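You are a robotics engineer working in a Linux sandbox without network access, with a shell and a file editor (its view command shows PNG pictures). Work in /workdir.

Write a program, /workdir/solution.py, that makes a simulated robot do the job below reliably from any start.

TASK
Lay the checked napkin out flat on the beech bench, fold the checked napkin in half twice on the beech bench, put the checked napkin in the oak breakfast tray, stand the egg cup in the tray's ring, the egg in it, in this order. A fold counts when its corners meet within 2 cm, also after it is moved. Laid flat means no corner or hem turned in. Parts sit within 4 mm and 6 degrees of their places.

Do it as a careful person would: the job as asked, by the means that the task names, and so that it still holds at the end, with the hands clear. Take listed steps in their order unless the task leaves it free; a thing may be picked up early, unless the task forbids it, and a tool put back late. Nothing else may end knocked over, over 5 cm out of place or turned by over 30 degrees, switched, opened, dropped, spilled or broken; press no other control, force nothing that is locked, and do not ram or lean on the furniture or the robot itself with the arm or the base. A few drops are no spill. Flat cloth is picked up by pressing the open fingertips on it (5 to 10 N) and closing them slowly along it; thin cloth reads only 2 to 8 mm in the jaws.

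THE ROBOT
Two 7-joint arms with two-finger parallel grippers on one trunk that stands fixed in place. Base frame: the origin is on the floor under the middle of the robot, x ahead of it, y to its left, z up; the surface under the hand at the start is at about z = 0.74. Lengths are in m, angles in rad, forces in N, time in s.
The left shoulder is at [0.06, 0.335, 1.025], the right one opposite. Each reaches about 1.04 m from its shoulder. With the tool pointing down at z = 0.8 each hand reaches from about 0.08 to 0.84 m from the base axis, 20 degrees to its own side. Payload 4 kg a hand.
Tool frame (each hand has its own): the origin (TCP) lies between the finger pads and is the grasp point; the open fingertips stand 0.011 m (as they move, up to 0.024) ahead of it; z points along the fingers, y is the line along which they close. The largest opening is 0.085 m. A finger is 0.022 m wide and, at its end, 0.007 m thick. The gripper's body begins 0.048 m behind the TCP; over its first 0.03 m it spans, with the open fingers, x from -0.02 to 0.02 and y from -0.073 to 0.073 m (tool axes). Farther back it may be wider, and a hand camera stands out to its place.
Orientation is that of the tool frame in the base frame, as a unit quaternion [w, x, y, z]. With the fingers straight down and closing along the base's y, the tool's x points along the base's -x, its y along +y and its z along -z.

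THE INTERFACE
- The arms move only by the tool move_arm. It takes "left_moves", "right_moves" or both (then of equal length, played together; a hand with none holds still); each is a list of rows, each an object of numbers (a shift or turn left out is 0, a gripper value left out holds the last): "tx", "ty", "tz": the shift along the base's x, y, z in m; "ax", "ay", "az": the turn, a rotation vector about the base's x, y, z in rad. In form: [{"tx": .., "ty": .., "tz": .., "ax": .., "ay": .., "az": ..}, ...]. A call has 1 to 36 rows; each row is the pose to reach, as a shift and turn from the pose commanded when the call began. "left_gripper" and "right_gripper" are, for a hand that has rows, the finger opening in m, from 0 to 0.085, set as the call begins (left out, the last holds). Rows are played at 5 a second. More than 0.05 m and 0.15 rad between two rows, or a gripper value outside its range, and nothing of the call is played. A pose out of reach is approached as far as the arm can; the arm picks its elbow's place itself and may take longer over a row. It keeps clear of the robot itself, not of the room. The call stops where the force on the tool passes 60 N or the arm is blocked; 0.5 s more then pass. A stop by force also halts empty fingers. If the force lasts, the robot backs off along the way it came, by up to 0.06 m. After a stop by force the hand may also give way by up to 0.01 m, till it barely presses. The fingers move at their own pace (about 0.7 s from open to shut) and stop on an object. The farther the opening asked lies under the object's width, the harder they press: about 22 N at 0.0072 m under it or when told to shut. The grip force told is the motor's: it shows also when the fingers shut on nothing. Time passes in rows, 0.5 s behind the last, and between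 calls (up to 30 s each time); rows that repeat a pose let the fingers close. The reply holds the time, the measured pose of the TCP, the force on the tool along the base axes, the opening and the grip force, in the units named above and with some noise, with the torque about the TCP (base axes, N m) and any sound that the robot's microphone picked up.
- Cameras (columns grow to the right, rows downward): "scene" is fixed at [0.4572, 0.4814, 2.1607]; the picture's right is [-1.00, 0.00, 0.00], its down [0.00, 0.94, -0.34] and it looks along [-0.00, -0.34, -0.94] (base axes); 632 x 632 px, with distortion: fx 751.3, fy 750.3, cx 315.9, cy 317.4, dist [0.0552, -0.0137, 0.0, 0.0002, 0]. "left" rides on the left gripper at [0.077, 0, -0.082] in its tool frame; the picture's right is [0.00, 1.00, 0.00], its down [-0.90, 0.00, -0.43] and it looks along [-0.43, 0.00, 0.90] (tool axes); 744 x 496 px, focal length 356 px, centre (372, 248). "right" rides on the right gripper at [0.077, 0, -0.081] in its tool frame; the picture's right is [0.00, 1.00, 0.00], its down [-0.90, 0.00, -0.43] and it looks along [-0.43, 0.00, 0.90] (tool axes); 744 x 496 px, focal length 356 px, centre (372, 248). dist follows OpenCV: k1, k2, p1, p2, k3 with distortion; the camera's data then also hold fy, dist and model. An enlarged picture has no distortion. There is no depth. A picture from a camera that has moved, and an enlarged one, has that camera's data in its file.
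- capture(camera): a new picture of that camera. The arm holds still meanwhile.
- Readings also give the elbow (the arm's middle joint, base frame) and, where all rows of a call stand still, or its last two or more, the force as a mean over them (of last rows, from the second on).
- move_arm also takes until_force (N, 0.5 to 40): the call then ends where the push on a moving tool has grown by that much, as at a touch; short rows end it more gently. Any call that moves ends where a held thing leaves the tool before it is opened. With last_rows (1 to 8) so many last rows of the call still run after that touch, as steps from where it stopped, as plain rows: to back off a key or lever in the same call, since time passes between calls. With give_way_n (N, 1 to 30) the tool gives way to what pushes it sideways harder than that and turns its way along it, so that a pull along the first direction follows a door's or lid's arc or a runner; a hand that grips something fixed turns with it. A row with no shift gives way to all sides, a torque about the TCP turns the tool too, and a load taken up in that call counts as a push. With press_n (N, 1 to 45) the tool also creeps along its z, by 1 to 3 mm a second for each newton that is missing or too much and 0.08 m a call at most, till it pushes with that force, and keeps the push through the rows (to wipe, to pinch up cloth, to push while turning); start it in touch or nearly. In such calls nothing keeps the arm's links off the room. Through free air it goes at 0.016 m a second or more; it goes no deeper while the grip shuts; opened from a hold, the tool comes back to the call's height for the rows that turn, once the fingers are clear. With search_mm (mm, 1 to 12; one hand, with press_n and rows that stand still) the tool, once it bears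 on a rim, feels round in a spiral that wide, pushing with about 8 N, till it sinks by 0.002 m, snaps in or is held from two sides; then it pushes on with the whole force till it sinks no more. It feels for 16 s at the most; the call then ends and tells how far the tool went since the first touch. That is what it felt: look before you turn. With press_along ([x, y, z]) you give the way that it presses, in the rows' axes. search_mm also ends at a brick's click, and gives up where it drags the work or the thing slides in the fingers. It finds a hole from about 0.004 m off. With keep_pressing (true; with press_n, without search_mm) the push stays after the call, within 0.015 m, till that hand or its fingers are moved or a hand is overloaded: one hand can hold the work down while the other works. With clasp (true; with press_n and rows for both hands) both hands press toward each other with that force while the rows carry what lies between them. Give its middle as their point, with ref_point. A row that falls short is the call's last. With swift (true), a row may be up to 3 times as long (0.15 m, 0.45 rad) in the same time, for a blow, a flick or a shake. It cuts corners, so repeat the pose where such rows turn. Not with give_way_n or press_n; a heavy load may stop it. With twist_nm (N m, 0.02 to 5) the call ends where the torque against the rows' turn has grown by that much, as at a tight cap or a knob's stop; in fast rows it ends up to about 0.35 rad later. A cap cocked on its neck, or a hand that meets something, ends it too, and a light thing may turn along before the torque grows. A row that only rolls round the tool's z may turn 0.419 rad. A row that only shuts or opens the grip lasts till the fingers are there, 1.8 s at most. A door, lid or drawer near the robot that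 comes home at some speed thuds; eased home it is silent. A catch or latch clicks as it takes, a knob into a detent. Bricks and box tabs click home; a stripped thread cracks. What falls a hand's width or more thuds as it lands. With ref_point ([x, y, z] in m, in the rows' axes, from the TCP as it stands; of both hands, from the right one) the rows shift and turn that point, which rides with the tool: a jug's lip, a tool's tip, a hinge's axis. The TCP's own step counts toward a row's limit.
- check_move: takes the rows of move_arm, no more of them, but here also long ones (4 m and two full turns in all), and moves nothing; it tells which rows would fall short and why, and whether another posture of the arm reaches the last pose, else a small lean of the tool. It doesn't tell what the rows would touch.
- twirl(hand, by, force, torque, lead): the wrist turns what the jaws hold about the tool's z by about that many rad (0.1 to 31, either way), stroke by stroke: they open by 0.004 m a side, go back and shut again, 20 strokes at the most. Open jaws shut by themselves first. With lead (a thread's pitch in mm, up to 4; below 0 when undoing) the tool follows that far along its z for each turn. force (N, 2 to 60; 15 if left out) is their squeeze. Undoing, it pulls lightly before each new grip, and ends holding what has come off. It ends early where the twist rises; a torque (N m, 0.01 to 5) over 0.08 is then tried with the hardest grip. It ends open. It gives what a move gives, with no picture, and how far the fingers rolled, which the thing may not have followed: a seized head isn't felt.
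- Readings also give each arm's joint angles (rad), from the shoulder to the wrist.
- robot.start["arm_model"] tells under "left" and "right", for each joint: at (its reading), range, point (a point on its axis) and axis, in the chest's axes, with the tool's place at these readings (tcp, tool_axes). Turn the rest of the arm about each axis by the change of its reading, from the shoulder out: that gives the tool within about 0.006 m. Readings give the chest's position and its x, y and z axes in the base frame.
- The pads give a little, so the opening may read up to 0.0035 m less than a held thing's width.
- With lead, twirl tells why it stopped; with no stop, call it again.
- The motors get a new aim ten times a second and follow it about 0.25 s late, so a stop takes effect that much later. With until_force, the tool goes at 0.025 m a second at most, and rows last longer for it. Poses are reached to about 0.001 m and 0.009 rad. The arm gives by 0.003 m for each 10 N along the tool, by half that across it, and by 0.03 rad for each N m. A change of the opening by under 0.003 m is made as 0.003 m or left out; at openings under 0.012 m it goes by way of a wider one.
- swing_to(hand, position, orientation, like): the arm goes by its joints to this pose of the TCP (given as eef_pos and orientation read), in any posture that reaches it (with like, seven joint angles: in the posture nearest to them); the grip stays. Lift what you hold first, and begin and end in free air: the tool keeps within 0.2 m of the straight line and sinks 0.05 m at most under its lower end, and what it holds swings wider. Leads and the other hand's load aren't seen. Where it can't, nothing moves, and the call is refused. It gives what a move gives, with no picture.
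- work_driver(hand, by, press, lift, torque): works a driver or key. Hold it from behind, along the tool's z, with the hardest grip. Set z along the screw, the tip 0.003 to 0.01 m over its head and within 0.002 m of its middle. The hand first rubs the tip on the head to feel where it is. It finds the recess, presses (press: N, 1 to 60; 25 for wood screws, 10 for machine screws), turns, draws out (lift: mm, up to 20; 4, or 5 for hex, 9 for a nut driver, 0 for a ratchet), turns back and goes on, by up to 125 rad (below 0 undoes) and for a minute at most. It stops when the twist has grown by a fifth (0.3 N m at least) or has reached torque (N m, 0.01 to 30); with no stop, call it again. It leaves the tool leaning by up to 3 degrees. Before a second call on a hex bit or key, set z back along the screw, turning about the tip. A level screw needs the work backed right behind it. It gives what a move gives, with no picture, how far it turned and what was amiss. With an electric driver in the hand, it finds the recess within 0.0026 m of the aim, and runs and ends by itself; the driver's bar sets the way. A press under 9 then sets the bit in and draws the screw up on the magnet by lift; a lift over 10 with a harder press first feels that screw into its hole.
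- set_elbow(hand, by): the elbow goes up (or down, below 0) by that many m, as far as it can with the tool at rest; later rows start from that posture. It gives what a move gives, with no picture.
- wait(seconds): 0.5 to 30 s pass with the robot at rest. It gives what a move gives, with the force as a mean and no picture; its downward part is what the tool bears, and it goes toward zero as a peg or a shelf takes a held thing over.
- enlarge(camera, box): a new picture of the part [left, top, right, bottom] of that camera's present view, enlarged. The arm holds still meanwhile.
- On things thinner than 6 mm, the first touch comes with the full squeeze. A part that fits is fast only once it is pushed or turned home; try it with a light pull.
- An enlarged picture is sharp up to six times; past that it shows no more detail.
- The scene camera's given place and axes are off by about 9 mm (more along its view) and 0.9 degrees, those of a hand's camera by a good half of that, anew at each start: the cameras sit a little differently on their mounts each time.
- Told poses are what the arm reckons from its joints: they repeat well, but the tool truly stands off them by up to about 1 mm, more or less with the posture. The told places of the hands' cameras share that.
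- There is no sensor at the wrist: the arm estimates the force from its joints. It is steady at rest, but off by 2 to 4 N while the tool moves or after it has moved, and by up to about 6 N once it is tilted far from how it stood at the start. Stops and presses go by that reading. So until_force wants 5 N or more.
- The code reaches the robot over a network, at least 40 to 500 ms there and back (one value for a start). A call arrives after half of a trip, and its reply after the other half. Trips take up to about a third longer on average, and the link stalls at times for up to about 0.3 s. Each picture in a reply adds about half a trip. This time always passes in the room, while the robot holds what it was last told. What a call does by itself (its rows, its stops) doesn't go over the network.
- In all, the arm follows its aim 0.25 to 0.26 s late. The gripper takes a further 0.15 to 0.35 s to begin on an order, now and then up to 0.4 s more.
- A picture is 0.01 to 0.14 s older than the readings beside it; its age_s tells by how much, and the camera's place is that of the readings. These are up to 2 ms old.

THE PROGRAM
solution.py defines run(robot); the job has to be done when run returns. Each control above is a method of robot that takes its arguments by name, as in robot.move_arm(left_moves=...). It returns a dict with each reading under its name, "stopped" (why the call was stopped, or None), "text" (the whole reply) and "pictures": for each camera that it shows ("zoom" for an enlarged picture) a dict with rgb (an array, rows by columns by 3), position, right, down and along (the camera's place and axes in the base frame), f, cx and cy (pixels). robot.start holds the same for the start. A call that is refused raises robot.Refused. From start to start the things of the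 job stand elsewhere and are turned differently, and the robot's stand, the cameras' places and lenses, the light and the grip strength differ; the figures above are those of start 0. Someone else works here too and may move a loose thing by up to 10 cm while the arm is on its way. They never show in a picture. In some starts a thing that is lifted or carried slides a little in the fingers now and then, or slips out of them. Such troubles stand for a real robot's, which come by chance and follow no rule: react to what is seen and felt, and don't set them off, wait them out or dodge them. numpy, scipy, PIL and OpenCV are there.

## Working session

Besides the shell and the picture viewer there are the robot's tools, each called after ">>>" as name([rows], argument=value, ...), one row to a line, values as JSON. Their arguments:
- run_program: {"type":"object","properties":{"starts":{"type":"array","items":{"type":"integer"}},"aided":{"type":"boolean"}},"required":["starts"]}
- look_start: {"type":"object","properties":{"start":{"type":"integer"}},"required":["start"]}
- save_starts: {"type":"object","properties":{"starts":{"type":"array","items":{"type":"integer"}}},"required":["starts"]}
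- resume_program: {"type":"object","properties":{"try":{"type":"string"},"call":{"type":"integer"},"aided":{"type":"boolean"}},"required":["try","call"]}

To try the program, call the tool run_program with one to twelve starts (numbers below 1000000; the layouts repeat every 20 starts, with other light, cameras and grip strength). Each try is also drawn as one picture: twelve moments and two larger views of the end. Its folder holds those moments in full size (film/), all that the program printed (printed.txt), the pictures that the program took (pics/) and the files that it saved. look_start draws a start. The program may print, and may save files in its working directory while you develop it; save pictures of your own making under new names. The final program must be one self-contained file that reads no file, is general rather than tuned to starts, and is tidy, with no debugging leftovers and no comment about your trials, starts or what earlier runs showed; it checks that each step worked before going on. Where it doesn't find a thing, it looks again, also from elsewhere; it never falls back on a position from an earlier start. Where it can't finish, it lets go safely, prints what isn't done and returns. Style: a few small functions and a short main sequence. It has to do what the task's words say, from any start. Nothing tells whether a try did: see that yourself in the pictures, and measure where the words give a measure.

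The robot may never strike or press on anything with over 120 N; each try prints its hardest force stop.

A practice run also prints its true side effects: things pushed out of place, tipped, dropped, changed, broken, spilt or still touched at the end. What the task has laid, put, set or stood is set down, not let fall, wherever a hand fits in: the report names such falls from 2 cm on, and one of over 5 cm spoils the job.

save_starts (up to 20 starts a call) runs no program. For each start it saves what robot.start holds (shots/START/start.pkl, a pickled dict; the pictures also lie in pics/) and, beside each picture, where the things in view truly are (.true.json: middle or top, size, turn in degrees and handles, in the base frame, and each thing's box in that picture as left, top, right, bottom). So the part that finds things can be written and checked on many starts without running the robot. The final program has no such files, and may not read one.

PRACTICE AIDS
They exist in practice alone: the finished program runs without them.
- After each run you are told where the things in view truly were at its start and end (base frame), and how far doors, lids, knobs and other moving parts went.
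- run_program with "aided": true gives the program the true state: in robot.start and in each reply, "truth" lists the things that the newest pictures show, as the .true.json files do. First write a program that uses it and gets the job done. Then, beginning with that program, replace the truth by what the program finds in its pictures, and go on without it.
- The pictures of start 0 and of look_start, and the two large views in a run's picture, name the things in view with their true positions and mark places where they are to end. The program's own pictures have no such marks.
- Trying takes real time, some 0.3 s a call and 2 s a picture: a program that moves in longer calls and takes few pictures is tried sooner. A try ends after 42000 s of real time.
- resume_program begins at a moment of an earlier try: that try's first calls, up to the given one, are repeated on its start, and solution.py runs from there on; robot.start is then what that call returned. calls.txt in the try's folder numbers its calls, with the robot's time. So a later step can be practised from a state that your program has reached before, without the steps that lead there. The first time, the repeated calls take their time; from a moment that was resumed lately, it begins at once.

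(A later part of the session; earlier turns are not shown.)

>>> run_program(starts=[80,81,82,89,90,94,87,102,114,101,110,100], aided=true)

```text
start 80: the program ran to its end; ended at 376 s after 192 calls; force stops 0; side effects: napkin is still touched; picture: runs/065_start80/film.png
truly, at the start (base frame, m): checked napkin middle [0.657, -0.38, 0.758], its own corners [[0.707, -0.352, 0.74], [0.75, -0.432, 0.742], [0.629, -0.442, 0.74], [0.566, -0.248, 0.741]], 27% lying open; beech bench top [0.685, 0.14, 0.74], turned -90.0 degrees; oak breakfast tray top [0.543, 0.32, 0.746], turned -90.0 degrees; egg cup middle [0.405, -0.386, 0.771], turned 0.0 degrees; boiled egg middle [0.405, -0.296, 0.777], turned 0.0 degrees; egg board middle [0.405, -0.341, 0.752], turned 0.0 degrees; oak breakfast tray middle [0.505, 0.32, 0.751], turned -90.0 degrees
truly, at the end (base frame, m): checked napkin middle [0.519, 0.104, 0.745], its own corners [[0.354, 0.009, 0.744], [0.355, 0.016, 0.744], [0.673, 0.008, 0.744], [0.688, 0.021, 0.741]], 42% lying open; beech bench top [0.685, 0.14, 0.74], turned -90.0 degrees; oak breakfast tray top [0.543, 0.32, 0.746], turned -90.0 degrees; boiled egg middle [0.405, -0.296, 0.777], turned 0.0 degrees; oak breakfast tray middle [0.505, 0.32, 0.751], turned -90.0 degrees; egg board middle [0.405, -0.341, 0.752], turned 0.0 degrees
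variant across press 0.007 0.25
[6] t=12 seen 0.27   [15] ['spread', 'open_out', 'go'] stopped in row 27 (right hand): the held thing left the tool; the comm []
TROUBLE stopped in row 27 (right hand): the held thing left the tool; the commanded pose is now the measured one
[19] t=42 seen 0.23    corner
[44] t=97 seen 0.46    part hem
[60] t=137 seen 0.95 m0.03 [338 340 379 370] h-0.90 | 0.94 [367 338 330 376] 0.767    smooth
[67] t=155 seen 1.02 m0.00 [367 364 375 386] h-0.38 | 0.96 [372 353 350 372] 0.749   [71] ['spread', 'smooth', 'go']  ['right hand out of reach, approached as far as the arm can: row 8 (row 8: joint 4 at its end (1 is at the shoulder); short by 0.004 m and 0.0 rad)']
   smooth
[74] t=170 seen 1.00 | 0.96 [366 362 348 372] 0.749    hem
[90] t=211 seen 0.97 m0.03 [373 354 366 364] h0.01 | 0.96 [368 367 349 359] 0.756    smooth
[97] t=228 seen 0.99 m0.63 [372 363 371 374] h0.80 | 0.98 [374 365 364 370] 0.753 [115] t=268 seen 0.50   FOLD 1 box [381. 191.] fill 0.97 at [0.524 0.018] pairs [6, 13] [[-185 -5 0] [-187 1 0] [183 -3 2] [190 7 -3]] 0.756
bare 0.7 edge 5.7 bare 1.3 edge 11.4 bare 1.3 edge 18.5 bare 1.0 edge 25.7 TROUBLE the lower hem does not show
[133] t=292 seen 0.50   FOLD 1 box [381. 193.] fill 0.95 at [0.522 0.042] pairs [6, 13] [[-180 -9 0] [-182 -3 0] [178 1 3] [186 10 -3]] 0.756
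bare 0.3 edge 5.7 bare -0.0 edge 13.9 bare -0.2 edge 21.7 bare 2.8 edge 27.2 TROUBLE the lower hem does not show
[153] t=320 seen 0.50   FOLD 1 box [380. 194.] fill 0.95 at [0.519 0.069] pairs [7, 13] [[-180 -2 0] [-182 5 0] [176 -5 3] [185 3 -3]] 0.756
bare 0.5 edge 6.7 bare -0.2 edge 14.2 bare 1.2 edge 21.4 bare -0.1 edge 29.4 TROUBLE the lower hem does not show
[173] t=348 seen 0.48   FOLD 1 box [380. 193.] fill 0.92 at [0.518 0.096] pairs [7, 13] [[-178 1 0] [-181 7 0] [176 -9 3] [184 0 -3]] 0.756
bare 1.3 edge 7.6 bare 1.5 edge 13.5 bare 6.4 edge 14.8 END time limit

start 81: the program ran to its end; ended at 373 s after 140 calls; force stops 0; side effects: napkin is still touched; picture: runs/065_start81/film.png
truly, at the start (base frame, m): checked napkin middle [0.663, -0.198, 0.757], its own corners [[0.692, -0.161, 0.741], [0.765, -0.231, 0.741], [0.7, -0.305, 0.741], [0.517, -0.113, 0.741]], 31% lying open; beech bench top [0.685, 0.24, 0.74], turned -90.0 degrees; oak breakfast tray top [0.543, 0.42, 0.746], turned -90.0 degrees; egg cup middle [0.369, -0.265, 0.771], turned -38.0 degrees; boiled egg middle [0.369, -0.183, 0.777], turned 56.0 degrees; oak breakfast tray middle [0.505, 0.42, 0.751], turned -90.0 degrees; egg board middle [0.415, -0.24, 0.752], turned 0.0 degrees
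truly, at the end (base frame, m): checked napkin middle [0.627, -0.312, 0.769], its own corners [[0.589, -0.3, 0.741], [0.661, -0.368, 0.75], [0.549, -0.289, 0.741], [0.639, -0.124, 0.75]], 24% lying open; beech bench top [0.685, 0.24, 0.74], turned -90.0 degrees; oak breakfast tray top [0.543, 0.42, 0.746], turned -90.0 degrees; egg cup middle [0.369, -0.265, 0.771], turned -38.0 degrees; boiled egg middle [0.369, -0.183, 0.777], turned 56.0 degrees; egg board middle [0.415, -0.24, 0.752], turned 0.0 degrees
variant across lean 0.009 0.2
[6] t=13 seen 0.32   [15] ['spread', 'open_out', 'go'] stopped in row 13 (right hand): the held thing left the tool; the comm []
TROUBLE stopped in row 13 (right hand): the held thing left the tool; the commanded pose is now the measured one
[21] t=48 seen 0.46    corner
[46] t=110 seen 0.62    hem
[60] t=150 seen 0.97 | 0.96 [367 338 354 364] 0.759    hem
[74] t=189 seen 0.97 m0.02 [375 362 368 346] h0.47 | 0.95 [368 337 358 363] 0.753    hem
[88] t=227 seen 0.91 m0.20 [377 372 371 336] h-0.68 | 0.89 [369 315 361 362] 0.761    hem
[102] t=266 seen 0.98 m0.08 [376 361 379 332] h-0.82 | 0.97 [350 374 360 332] 0.761    smooth
[111] t=287 seen 0.98 m0.16 [358 367 382 335] h-0.56 | 0.97 [360 352 367 337] 0.759   [119] ['hang_flat', 'drape', 'go'] stopped in row 21 (left hand): the held thing left the tool; the comma []
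TROUBLE stopped in row 21 (left hand): the held thing left the tool; the commanded pose is now the measured one
[126] t=330 seen 0.16 END time limit

start 82: the program ran to its end; ended at 374 s after 163 calls; force stops 0; side effects: none; picture: runs/065_start82/film.png
truly, at the start (base frame, m): checked napkin middle [0.558, -0.334, 0.759], its own corners [[0.585, -0.296, 0.741], [0.645, -0.387, 0.741], [0.528, -0.406, 0.741], [0.434, -0.224, 0.741]], 27% lying open; beech bench top [0.585, 0.19, 0.74], turned -90.0 degrees; oak breakfast tray top [0.443, 0.37, 0.746], turned -90.0 degrees; egg cup middle [0.307, -0.345, 0.771], turned 163.0 degrees; boiled egg middle [0.314, -0.263, 0.777], turned 2.0 degrees; egg board middle [0.315, -0.308, 0.752], turned 2.0 degrees; oak breakfast tray middle [0.405, 0.37, 0.751], turned -90.0 degrees
truly, at the end (base frame, m): checked napkin middle [0.58, -0.059, 0.743], its own corners [[0.648, -0.319, 0.741], [0.447, -0.063, 0.741], [0.592, 0.163, 0.745], [0.444, -0.037, 0.741]], 51% lying open; beech bench top [0.585, 0.19, 0.74], turned -90.0 degrees; oak breakfast tray top [0.443, 0.37, 0.746], turned -90.0 degrees; egg cup middle [0.307, -0.345, 0.771], turned 163.0 degrees; boiled egg middle [0.314, -0.263, 0.777], turned 2.0 degrees; oak breakfast tray middle [0.405, 0.37, 0.751], turned -90.0 degrees
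variant diag press 0.006 0.3
[6] t=12 seen 0.26    corner
[31] t=68 seen 0.61 TROUBLE a pinch took no cloth
[45] t=101 seen 0.61   [54] ['hang_flat', 'drape', 'go'] stopped in row 18 (right hand): the held thing left the tool; the comm []
TROUBLE stopped in row 18 (right hand): the held thing left the tool; the commanded pose is now the measured one
[63] t=148 seen 0.69 TROUBLE a pinch took no cloth
[79] t=183 seen 0.70 TROUBLE a pinch took no cloth
[95] t=217 seen 0.70    hem
[111] t=255 seen 0.97 | 0.97 [359 355 321 354] 0.756    corner
[136] t=308 seen 0.49 TROUBLE a pinch took no cloth
[150] t=341 seen 0.51   [157] ['pinch', 'lift', 'go'] stopped in row 3 (right hand): the held thing left the tool; the comma []
TROUBLE stopped in row 3 (right hand): the held thing left the tool; the commanded pose is now the measured one
END time limit

start 89: the program ran to its end; ended at 374 s after 179 calls; force stops 0; side effects: napkin is still touched; picture: runs/065_start89/film.png
truly, at the start (base frame, m): checked napkin middle [0.645, -0.366, 0.758], its own corners [[0.687, -0.331, 0.741], [0.738, -0.406, 0.743], [0.624, -0.445, 0.74], [0.543, -0.239, 0.741]], 31% lying open; beech bench top [0.635, 0.09, 0.74], turned -90.0 degrees; oak breakfast tray top [0.493, 0.27, 0.746], turned -90.0 degrees; egg cup middle [0.345, -0.441, 0.771], turned 4.0 degrees; boiled egg middle [0.344, -0.361, 0.777], turned -2.0 degrees; egg board middle [0.343, -0.406, 0.752], turned -2.0 degrees; oak breakfast tray middle [0.455, 0.27, 0.751], turned -90.0 degrees
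truly, at the end (base frame, m): checked napkin middle [0.469, 0.008, 0.749], its own corners [[0.527, -0.141, 0.741], [0.524, 0.086, 0.74], [0.555, 0.02, 0.743], [0.537, -0.123, 0.742]], 29% lying open; beech bench top [0.635, 0.09, 0.74], turned -90.0 degrees; oak breakfast tray top [0.493, 0.271, 0.746], turned -90.0 degrees; egg cup middle [0.345, -0.441, 0.771], turned 4.0 degrees; boiled egg middle [0.344, -0.361, 0.777], turned -2.0 degrees; oak breakfast tray middle [0.455, 0.271, 0.751], turned -90.0 degrees; egg board middle [0.343, -0.406, 0.752], turned -2.0 degrees
variant along press 0.007 0.25
[7] t=23 seen 0.32    corner
[32] t=89 seen 0.63   [39] ['pinch', 'lift', 'go'] stopped in row 3 (right hand): the held thing left the tool; the comma []
TROUBLE stopped in row 3 (right hand): the held thing left the tool; the commanded pose is now the measured one
[46] t=121 seen 0.63   [53] ['pinch', 'lift', 'go'] stopped in row 3 (right hand): the held thing left the tool; the comma []
TROUBLE stopped in row 3 (right hand): the held thing left the tool; the commanded pose is now the measured one
[58] t=148 seen 0.62    hem
[74] t=189 seen 0.97 m0.76 [360 363 375 365] h0.80 | 0.96 [360 361 366 378] 0.749    smooth
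[81] t=206 seen 0.99 m0.77 [379 373 371 369] h0.82 | 0.99 [372 377 372 374] 0.747 [99] t=246 seen 0.50   FOLD 1 box [381. 191.] fill 0.97 at [ 0.504 -0.046] pairs [3, 6] [[-184 1 2] [-188 4 -1] [185 -2 -1] [188 -3 0]] 0.752
bare -0.4 edge 4.1 bare -0.3 edge 11.5 bare -0.2 edge 19.6 bare -0.1 edge 27.5 TROUBLE the lower hem does not show
[117] t=273 seen 0.50   FOLD 1 box [380. 191.] fill 0.96 at [ 0.506 -0.016] pairs [4, 6] [[-180 -1 2] [-185 1 -1] [180 0 -1] [183 -1 1]] 0.752
bare -0.0 edge 2.6 bare -0.7 edge 9.4 bare -0.2 edge 17.0 bare -0.2 edge 24.5 TROUBLE the lower hem does not show
[135] t=301 seen 0.50   FOLD 1 box [380. 192.] fill 0.96 at [0.506 0.014] pairs [5, 6] [[-180 -2 2] [-185 0 -1] [180 2 -1] [184 1 1]] 0.752
bare 0.3 edge 3.5 bare -0.3 edge 10.5 bare -0.2 edge 16.5 bare 0.5 edge 23.5 TROUBLE the lower hem does not show
[155] t=332 seen 0.49   FOLD 1 box [381. 190.] fill 0.95 at [0.509 0.044] pairs [5, 6] [[-180 -2 2] [-185 0 -1] [180 2 -1] [184 1 1]] 0.752
bare -0.3 edge 5.9 bare -0.3 edge 13.0 bare 10.0 edge 31.3 
   up [[31 8] [19 11] [-21 13] [-31 15]] [0.0016, 0.0024]
END time limit

start 90: the program ran to its end; ended at 371 s after 146 calls; force stops 0; side effects: napkin is still touched; picture: runs/065_start90/film.png
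truly, at the start (base frame, m): checked napkin middle [0.693, -0.319, 0.762], its own corners [[0.745, -0.259, 0.745], [0.805, -0.333, 0.743], [0.678, -0.414, 0.741], [0.536, -0.248, 0.741]], 26% lying open; beech bench top [0.685, 0.19, 0.74], turned -90.0 degrees; oak breakfast tray top [0.543, 0.37, 0.746], turned -90.0 degrees; egg cup middle [0.38, -0.311, 0.771], turned 113.0 degrees; boiled egg middle [0.396, -0.23, 0.777], turned 7.0 degrees; egg board middle [0.401, -0.275, 0.752], turned 7.0 degrees; oak breakfast tray middle [0.505, 0.37, 0.751], turned -90.0 degrees
truly, at the end (base frame, m): checked napkin middle [0.492, 0.043, 0.742], its own corners [[0.311, -0.146, 0.741], [0.3, 0.2, 0.744], [0.666, 0.235, 0.744], [0.651, -0.104, 0.741]], 93% lying open; beech bench top [0.685, 0.19, 0.74], turned -90.0 degrees; oak breakfast tray top [0.543, 0.37, 0.746], turned -90.0 degrees; egg cup middle [0.38, -0.311, 0.771], turned 113.0 degrees; boiled egg middle [0.396, -0.23, 0.777], turned 7.0 degrees; oak breakfast tray middle [0.505, 0.37, 0.751], turned -90.0 degrees
variant across press 0.009 0.2
[6] t=12 seen 0.27 TROUBLE a pinch took no cloth
[20] t=45 seen 0.29    corner
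[45] t=108 seen 0.60    hem
[61] t=149 seen 0.98 m0.51 [357 363 376 351] h-0.52 | 0.97 [362 358 358 374] 0.752    hem
[77] t=190 seen 0.95 m0.25 [374 330 372 354] h-0.22 | 0.95 [314 368 356 357] 0.758    smooth
[86] t=210 seen 0.99 m0.04 [364 349 380 364] h-0.17 | 0.98 [340 352 365 349] 0.754    smooth
[95] t=234 seen 0.99 m0.06 [373 348 377 367] h-0.06 | 0.99 [340 366 366 345] 0.76    hem
[111] t=278 seen 0.91 m0.00 [350 339 350 374] h-0.42 | 0.9 [341 341 321 336] 0.765    hem
[127] t=319 seen 0.99 | 0.98 [345 368 363 333] 0.751    hem
[143] t=361 seen 0.93 | 0.93 [343 347 367 339] 0.763 END time limit

start 94: the program ran to its end; ended at 210 s after 91 calls; force stops 0; side effects: napkin is still touched; picture: runs/065_start94/film.png
truly, at the start (base frame, m): checked napkin middle [0.579, -0.349, 0.758], its own corners [[0.608, -0.276, 0.745], [0.68, -0.346, 0.743], [0.608, -0.473, 0.741], [0.411, -0.302, 0.741]], 30% lying open; beech bench top [0.585, 0.19, 0.74], turned -90.0 degrees; oak breakfast tray top [0.443, 0.37, 0.746], turned -90.0 degrees; egg cup middle [0.299, -0.333, 0.771], turned -8.0 degrees; boiled egg middle [0.312, -0.244, 0.777], turned -8.0 degrees; egg board middle [0.305, -0.288, 0.752], turned -8.0 degrees; oak breakfast tray middle [0.405, 0.37, 0.751], turned -90.0 degrees
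truly, at the end (base frame, m): checked napkin middle [0.661, -0.074, 0.841], its own corners [[0.752, 0.014, 0.741], [0.56, -0.011, 0.882], [0.726, -0.231, 0.992], [0.568, -0.173, 0.741]], 26% lying open; beech bench top [0.585, 0.19, 0.74], turned -90.0 degrees; oak breakfast tray top [0.443, 0.37, 0.746], turned -90.0 degrees; egg cup middle [0.299, -0.333, 0.771], turned -8.0 degrees; boiled egg middle [0.312, -0.244, 0.777], turned -8.0 degrees
variant across lean 0.006 0.3
[6] t=12 seen 0.30    corner
[31] t=72 seen 0.51   [38] ['pinch', 'lift', 'go'] stopped in row 3 (left hand): the held thing left the tool; the comman []
TROUBLE stopped in row 3 (left hand): the held thing left the tool; the commanded pose is now the measured one
[45] t=103 seen 0.51   [52] ['pinch', 'lift', 'go'] stopped in row 3 (left hand): the held thing left the tool; the comman []
TROUBLE stopped in row 3 (left hand): the held thing left the tool; the commanded pose is now the measured one
[57] t=130 seen 0.51    corner
[82] t=184 seen 0.39   [90] ['hang_flat', 'drape', 'go']  ['left hand out of reach, approached as far as the arm can: row 7 (row 7: joint 7 at its end (1 is at the shoulder); short by 0.007 m and 0.017 rad)']
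TROUBLE a hand fell short of its place
  [91] ['set_down', 'go']  ['left hand out of reach, approached as far as the arm can: row 1 (row 1: joint 7 at its end (1 is at the shoulder); short by 0.027 m and 0.0 rad)']
END a hand fell short of its place

start 87: the program ran to its end; ended at 374 s after 158 calls; force stops 0; side effects: none; picture: runs/065_start87/film.png
truly, at the start (base frame, m): checked napkin middle [0.586, -0.203, 0.758], its own corners [[0.624, -0.159, 0.741], [0.69, -0.226, 0.741], [0.589, -0.291, 0.74], [0.45, -0.105, 0.741]], 28% lying open; beech bench top [0.585, 0.24, 0.74], turned -90.0 degrees; oak breakfast tray top [0.443, 0.42, 0.746], turned -90.0 degrees; egg cup middle [0.288, -0.276, 0.771], turned 8.0 degrees; boiled egg middle [0.275, -0.187, 0.777], turned 8.0 degrees; egg board middle [0.282, -0.232, 0.752], turned 8.0 degrees; oak breakfast tray middle [0.405, 0.42, 0.751], turned -90.0 degrees
truly, at the end (base frame, m): checked napkin middle [0.515, 0.081, 0.741], its own corners [[0.337, -0.106, 0.754], [0.685, -0.087, 0.741], [0.696, 0.265, 0.744], [0.343, 0.253, 0.741]], 97% lying open; beech bench top [0.585, 0.24, 0.74], turned -90.0 degrees; oak breakfast tray top [0.443, 0.42, 0.746], turned -90.0 degrees; egg cup middle [0.288, -0.276, 0.771], turned 8.0 degrees; boiled egg middle [0.275, -0.187, 0.777], turned 8.0 degrees; egg board middle [0.282, -0.232, 0.752], turned 8.0 degrees
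variant diag press 0.007 0.25
[6] t=12 seen 0.28   [26] ['pinch', 'lift', 'go'] stopped in row 3 (left hand): the held thing left the tool; the comman []
TROUBLE stopped in row 3 (left hand): the held thing left the tool; the commanded pose is now the measured one
[33] t=77 seen 0.31    corner
[58] t=137 seen 0.47    corner
[83] t=200 seen 0.40   [90] ['pinch', 'lift', 'go'] stopped in row 3 (right hand): the held thing left the tool; the comma []
TROUBLE stopped in row 3 (right hand): the held thing left the tool; the commanded pose is now the measured one
[97] t=234 seen 0.41   [106] ['hang_flat', 'drape', 'go'] stopped in row 19 (right hand): the held thing left the tool; the comm []
TROUBLE stopped in row 19 (right hand): the held thing left the tool; the commanded pose is now the measured one
[113] t=275 seen 0.72 TROUBLE a pinch took no cloth
[129] t=304 seen 0.72    hem
[145] t=345 seen 0.96 | 0.96 [363 339 346 362] 0.753   [152] ['pinch', 'lift', 'go'] stopped in row 3 (right hand): the held thing left the tool; the comma []
TROUBLE stopped in row 3 (right hand): the held thing left the tool; the commanded pose is now the measured one
END time limit

start 102: the program ran to its end; ended at 373 s after 152 calls; force stops 0; side effects: none; picture: runs/065_start102/film.png
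truly, at the start (base frame, m): checked napkin middle [0.558, -0.334, 0.759], its own corners [[0.585, -0.296, 0.741], [0.645, -0.387, 0.741], [0.528, -0.406, 0.741], [0.434, -0.224, 0.741]], 27% lying open; beech bench top [0.585, 0.19, 0.74], turned -90.0 degrees; oak breakfast tray top [0.443, 0.37, 0.746], turned -90.0 degrees; egg cup middle [0.307, -0.345, 0.771], turned 163.0 degrees; boiled egg middle [0.314, -0.263, 0.777], turned 2.0 degrees; egg board middle [0.315, -0.308, 0.752], turned 2.0 degrees; oak breakfast tray middle [0.405, 0.37, 0.751], turned -90.0 degrees
truly, at the end (base frame, m): checked napkin middle [0.49, 0.0, 0.743], its own corners [[0.683, 0.17, 0.75], [0.644, -0.191, 0.741], [0.315, -0.171, 0.743], [0.356, 0.153, 0.741]], 89% lying open; beech bench top [0.585, 0.19, 0.74], turned -90.0 degrees; oak breakfast tray top [0.443, 0.37, 0.746], turned -90.0 degrees; egg cup middle [0.307, -0.345, 0.771], turned 163.0 degrees; boiled egg middle [0.314, -0.263, 0.777], turned 2.0 degrees; egg board middle [0.315, -0.308, 0.752], turned 2.0 degrees; oak breakfast tray middle [0.405, 0.37, 0.751], turned -90.0 degrees
variant along press 0.009 0.2
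[6] t=12 seen 0.26    corner
[31] t=71 seen 0.50    part hem
[47] t=112 seen 0.87 | 0.86 [270 351 358 324] 0.765    part hem
[63] t=156 seen 0.79    hem
[79] t=197 seen 0.86    part hem
[95] t=234 seen 0.82    corner
[121] t=296 seen 0.65 TROUBLE a pinch took no cloth
[135] t=328 seen 0.65    hem
[151] t=368 seen 0.89 | 0.89 [328 363 330 327] 0.757 END time limit

start 114: the program ran to its end; ended at 321 s after 161 calls; force stops 0; side effects: none; picture: runs/065_start114/film.png
truly, at the start (base frame, m): checked napkin middle [0.579, -0.349, 0.758], its own corners [[0.608, -0.276, 0.745], [0.68, -0.346, 0.743], [0.608, -0.473, 0.741], [0.411, -0.302, 0.741]], 30% lying open; beech bench top [0.585, 0.19, 0.74], turned -90.0 degrees; oak breakfast tray top [0.443, 0.37, 0.746], turned -90.0 degrees; egg cup middle [0.299, -0.333, 0.771], turned -8.0 degrees; boiled egg middle [0.312, -0.244, 0.777], turned -8.0 degrees; egg board middle [0.305, -0.288, 0.752], turned -8.0 degrees; oak breakfast tray middle [0.405, 0.37, 0.751], turned -90.0 degrees
truly, at the end (base frame, m): checked napkin middle [0.487, 0.129, 0.749], its own corners [[0.549, -0.015, 0.746], [0.519, 0.24, 0.741], [0.592, 0.255, 0.741], [0.55, -0.016, 0.748]], 34% lying open; beech bench top [0.585, 0.19, 0.74], turned -90.0 degrees; oak breakfast tray top [0.443, 0.37, 0.746], turned -90.0 degrees; egg cup middle [0.299, -0.333, 0.771], turned -8.0 degrees; boiled egg middle [0.312, -0.244, 0.777], turned -8.0 degrees; egg board middle [0.305, -0.288, 0.752], turned -8.0 degrees
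variant across press 0.006 0.3
[6] t=13 seen 0.30    corner
[31] t=76 seen 0.57    hem
[47] t=119 seen 0.97 m0.21 [370 349 375 368] h0.20 | 0.96 [341 371 370 376] 0.757    smooth
[54] t=136 seen 0.98 m0.27 [383 366 376 370] h0.15 | 0.98 [357 369 371 376] 0.755    smooth
[61] t=151 seen 0.99 m0.76 [379 373 375 372] h0.74 | 1.0 [366 372 374 376] 0.75 [77] t=186 seen 0.51   FOLD 1 box [379. 192.] fill 0.97 at [0.506 0.071] pairs [4, 5] [[-185 -2 0] [-190 -2 -1] [186 3 -1] [188 0 1]] 0.754
bare -0.4 edge 6.3 bare 0.4 edge 13.3 bare 0.5 edge 19.6 bare 1.9 edge 25.5 TROUBLE the lower hem does not show
[95] t=210 seen 0.50   FOLD 1 box [380. 192.] fill 0.96 at [0.507 0.093] pairs [3, 5] [[-179 3 1] [-184 3 -1] [181 -2 0] [182 -5 1]] 0.75
bare 0.3 edge 5.1 bare 0.5 edge 12.8 bare 0.6 edge 19.4 bare 10.3 edge 28.4 
   up [[30 11] [19 18] [-10 26] [-13 29]] [0.002, 0.0035]
[125] t=257 seen 0.27   FOLD 2 box [197. 200.] fill 0.94 at [0.458 0.079] pairs [27] [[-17 -8 2] [7 3 -4] [8 3 -1] [2 1 2]] 0.767
[137] retaken 1 [563, -10, 744] [[-15 -8 3] [8 4 -3] [9 4 -1] [0 -2 2]] max 27 0.25 0.773 [0.002, 0.0025]
[143] t=289 seen 0.29   FOLD 3 box [209. 209.] fill 0.92 at [0.453 0.384] pairs [33] [[-14 -10 -1] [11 11 -7] [10 6 7] [-5 -7 0]] 0.772
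[153] retaken 0 [543, 296, 754] [[-12 -9 -1] [13 14 -7] [11 8 7] [-12 -13 0]] max 37 0.24 0.782 [0.0015, 0.002]
[161] t=321 seen 0.34   FOLD 4 box [206. 331.] fill 0.70 at [0.468 0.135] pairs [2, 75] [[-3 -131 2] [-33 124 -3] [39 139 -3] [-2 -132 4]] 0.774

start 101: the program ran to its end; ended at 203 s after 80 calls; force stops 0; side effects: napkin is still touched; picture: runs/065_start101/film.png
truly, at the start (base frame, m): checked napkin middle [0.663, -0.198, 0.757], its own corners [[0.692, -0.161, 0.741], [0.765, -0.231, 0.741], [0.7, -0.305, 0.741], [0.517, -0.113, 0.741]], 31% lying open; beech bench top [0.685, 0.24, 0.74], turned -90.0 degrees; oak breakfast tray top [0.543, 0.42, 0.746], turned -90.0 degrees; egg cup middle [0.369, -0.265, 0.771], turned -38.0 degrees; boiled egg middle [0.369, -0.183, 0.777], turned 56.0 degrees; egg board middle [0.415, -0.24, 0.752], turned 0.0 degrees; oak breakfast tray middle [0.505, 0.42, 0.751], turned -90.0 degrees
truly, at the end (base frame, m): checked napkin middle [0.723, 0.073, 0.949], its own corners [[0.61, -0.074, 1.027], [0.693, 0.041, 0.741], [0.697, 0.051, 0.835], [0.773, 0.166, 1.072]], 13% lying open; beech bench top [0.685, 0.24, 0.74], turned -90.0 degrees; oak breakfast tray top [0.543, 0.42, 0.746], turned -90.0 degrees; egg cup middle [0.369, -0.265, 0.771], turned -38.0 degrees; boiled egg middle [0.369, -0.183, 0.777], turned 56.0 degrees; egg board middle [0.415, -0.24, 0.752], turned 0.0 degrees
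variant across lean 0.007 0.25
[6] t=13 seen 0.32    corner
[31] t=74 seen 0.49   [39] ['hang_flat', 'drape', 'go'] stopped in row 17 (left hand): the held thing left the tool; the comma []
TROUBLE stopped in row 17 (left hand): the held thing left the tool; the commanded pose is now the measured one
[46] t=116 seen 0.18    corner
[71] t=177 seen 0.46   [79] ['hang_flat', 'drape', 'go']  ['right hand out of reach, approached as far as the arm can: row 12 (row 12: joint 7 at its end (1 is at the shoulder); short by 0.011 m and 0.035 rad)']
TROUBLE a hand fell short of its place
  [80] ['set_down', 'go']  ['right hand out of reach, approached as far as the arm can: row 1 (row 1: joint 7 at its end (1 is at the shoulder); short by 0.028 m and 0.0 rad)']
END a hand fell short of its place

start 110: the program ran to its end; ended at 373 s after 144 calls; force stops 0; side effects: napkin is still touched; picture: runs/065_start110/film.png
truly, at the start (base frame, m): checked napkin middle [0.693, -0.319, 0.762], its own corners [[0.745, -0.259, 0.745], [0.805, -0.333, 0.743], [0.679, -0.414, 0.741], [0.536, -0.248, 0.741]], 26% lying open; beech bench top [0.685, 0.19, 0.74], turned -90.0 degrees; oak breakfast tray top [0.543, 0.37, 0.746], turned -90.0 degrees; egg cup middle [0.381, -0.31, 0.771], turned 113.0 degrees; boiled egg middle [0.396, -0.23, 0.777], turned 7.0 degrees; egg board middle [0.401, -0.275, 0.752], turned 7.0 degrees; oak breakfast tray middle [0.505, 0.37, 0.751], turned -90.0 degrees
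truly, at the end (base frame, m): checked napkin middle [0.343, -0.059, 1.03], its own corners [[0.351, -0.306, 1.101], [0.334, -0.126, 0.854], [0.335, 0.183, 1.046], [0.324, -0.001, 0.924]], 20% lying open; beech bench top [0.685, 0.19, 0.74], turned -90.0 degrees; oak breakfast tray top [0.543, 0.37, 0.746], turned -90.0 degrees; egg cup middle [0.381, -0.31, 0.771], turned 113.0 degrees; boiled egg middle [0.396, -0.23, 0.777], turned 7.0 degrees; egg board middle [0.401, -0.275, 0.752], turned 7.0 degrees
variant diag press 0.009 0.2
[6] t=12 seen 0.26    corner
[31] t=72 seen 0.58   [38] ['pinch', 'lift', 'go'] stopped in row 3 (right hand): the held thing left the tool; the comma []
TROUBLE stopped in row 3 (right hand): the held thing left the tool; the commanded pose is now the measured one
[42] t=102 seen 0.59   [50] ['hang_flat', 'drape', 'go'] stopped in row 18 (left hand): the held thing left the tool; the comma []
TROUBLE stopped in row 18 (left hand): the held thing left the tool; the commanded pose is now the measured one
[57] t=145 seen 0.18   [76] ['pinch', 'lift', 'go'] stopped in row 3 (left hand): the held thing left the tool; the comman []
TROUBLE stopped in row 3 (left hand): the held thing left the tool; the commanded pose is now the measured one
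[83] t=212 seen 0.18    corner
[108] t=278 seen 0.54   [117] ['hang_flat', 'drape', 'go'] stopped in row 8 (right hand): the held thing left the tool; the comma []
TROUBLE stopped in row 8 (right hand): the held thing left the tool; the commanded pose is now the measured one
[124] t=323 seen 0.29 END time limit

start 100: the program ran to its end; ended at 373 s after 189 calls; force stops 0; side effects: napkin is still touched; picture: runs/065_start100/film.png
truly, at the start (base frame, m): checked napkin middle [0.657, -0.38, 0.758], its own corners [[0.707, -0.352, 0.74], [0.75, -0.432, 0.742], [0.629, -0.442, 0.74], [0.566, -0.248, 0.741]], 27% lying open; beech bench top [0.685, 0.14, 0.74], turned -90.0 degrees; oak breakfast tray top [0.543, 0.32, 0.746], turned -90.0 degrees; egg cup middle [0.405, -0.386, 0.771], turned 0.0 degrees; boiled egg middle [0.405, -0.296, 0.777], turned 0.0 degrees; egg board middle [0.405, -0.341, 0.752], turned 0.0 degrees; oak breakfast tray middle [0.505, 0.32, 0.751], turned -90.0 degrees
truly, at the end (base frame, m): checked napkin middle [0.651, -0.184, 0.75], its own corners [[0.627, -0.418, 0.821], [0.559, -0.154, 0.741], [0.761, 0.052, 0.746], [0.553, -0.162, 0.741]], 46% lying open; beech bench top [0.685, 0.14, 0.74], turned -90.0 degrees; oak breakfast tray top [0.543, 0.32, 0.746], turned -90.0 degrees; egg cup middle [0.405, -0.386, 0.771], turned 0.0 degrees; boiled egg middle [0.405, -0.296, 0.777], turned 0.0 degrees; egg board middle [0.405, -0.341, 0.752], turned 0.0 degrees; oak breakfast tray middle [0.505, 0.32, 0.751], turned -90.0 degrees
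variant along press 0.006 0.3
[6] t=12 seen 0.27    corner
[31] t=68 seen 0.60   [38] ['pinch', 'lift', 'go'] stopped in row 3 (left hand): the held thing left the tool; the comman []
TROUBLE stopped in row 3 (left hand): the held thing left the tool; the commanded pose is now the measured one
[45] t=96 seen 0.60    hem
[61] t=134 seen 0.92 m0.24 [316 350 377 366] h-0.03 | 0.92 [354 294 364 375] 0.762    smooth
[68] t=152 seen 0.92 m0.67 [334 348 372 364] h-0.47 | 0.93 [351 309 366 372] 0.761    smooth
[77] t=170 seen 0.97 | 0.92 [330 365 365 372] 0.756    hem
[93] t=207 seen 0.97 m0.71 [373 371 354 371] h0.77 | 0.97 [372 375 369 353] 0.75    smooth
[100] t=224 seen 0.99 m0.81 [369 378 375 374] h0.78 | 1.0 [377 370 375 374] 0.745 [116] t=258 seen 0.51   FOLD 1 box [384. 192.] fill 0.96 at [0.519 0.019] pairs [5, 9] [[-191 -1 1] [-186 0 -1] [191 4 -1] [187 -4 -1]] 0.753
bare 2.0 edge 4.1 bare 2.7 edge 7.9 bare 2.4 edge 11.0 bare 6.0 edge 12.8 
   up [[18 23] [11 27] [-13 27] [-20 22]] [0.0019, 0.0019]
TROUBLE the pinch took one layer only
[151] t=305 seen 0.49   FOLD 1 box [369. 192.] fill 0.96 at [0.52  0.037] pairs [7, 15] [[-181 -1 3] [-183 4 -1] [186 5 -1] [177 -7 -1]] 0.756
bare 0.4 edge 4.9 bare 0.3 edge 10.2 bare 3.2 edge 14.3 bare 4.0 edge 17.3 TROUBLE the lower hem does not show
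[171] t=331 seen 0.48   FOLD 1 box [379. 202.] fill 0.88 at [0.518 0.055] pairs [6, 15] [[-170 1 2] [-172 6 -1] [176 1 -1] [165 -9 -1]] 0.757
END time limit
```

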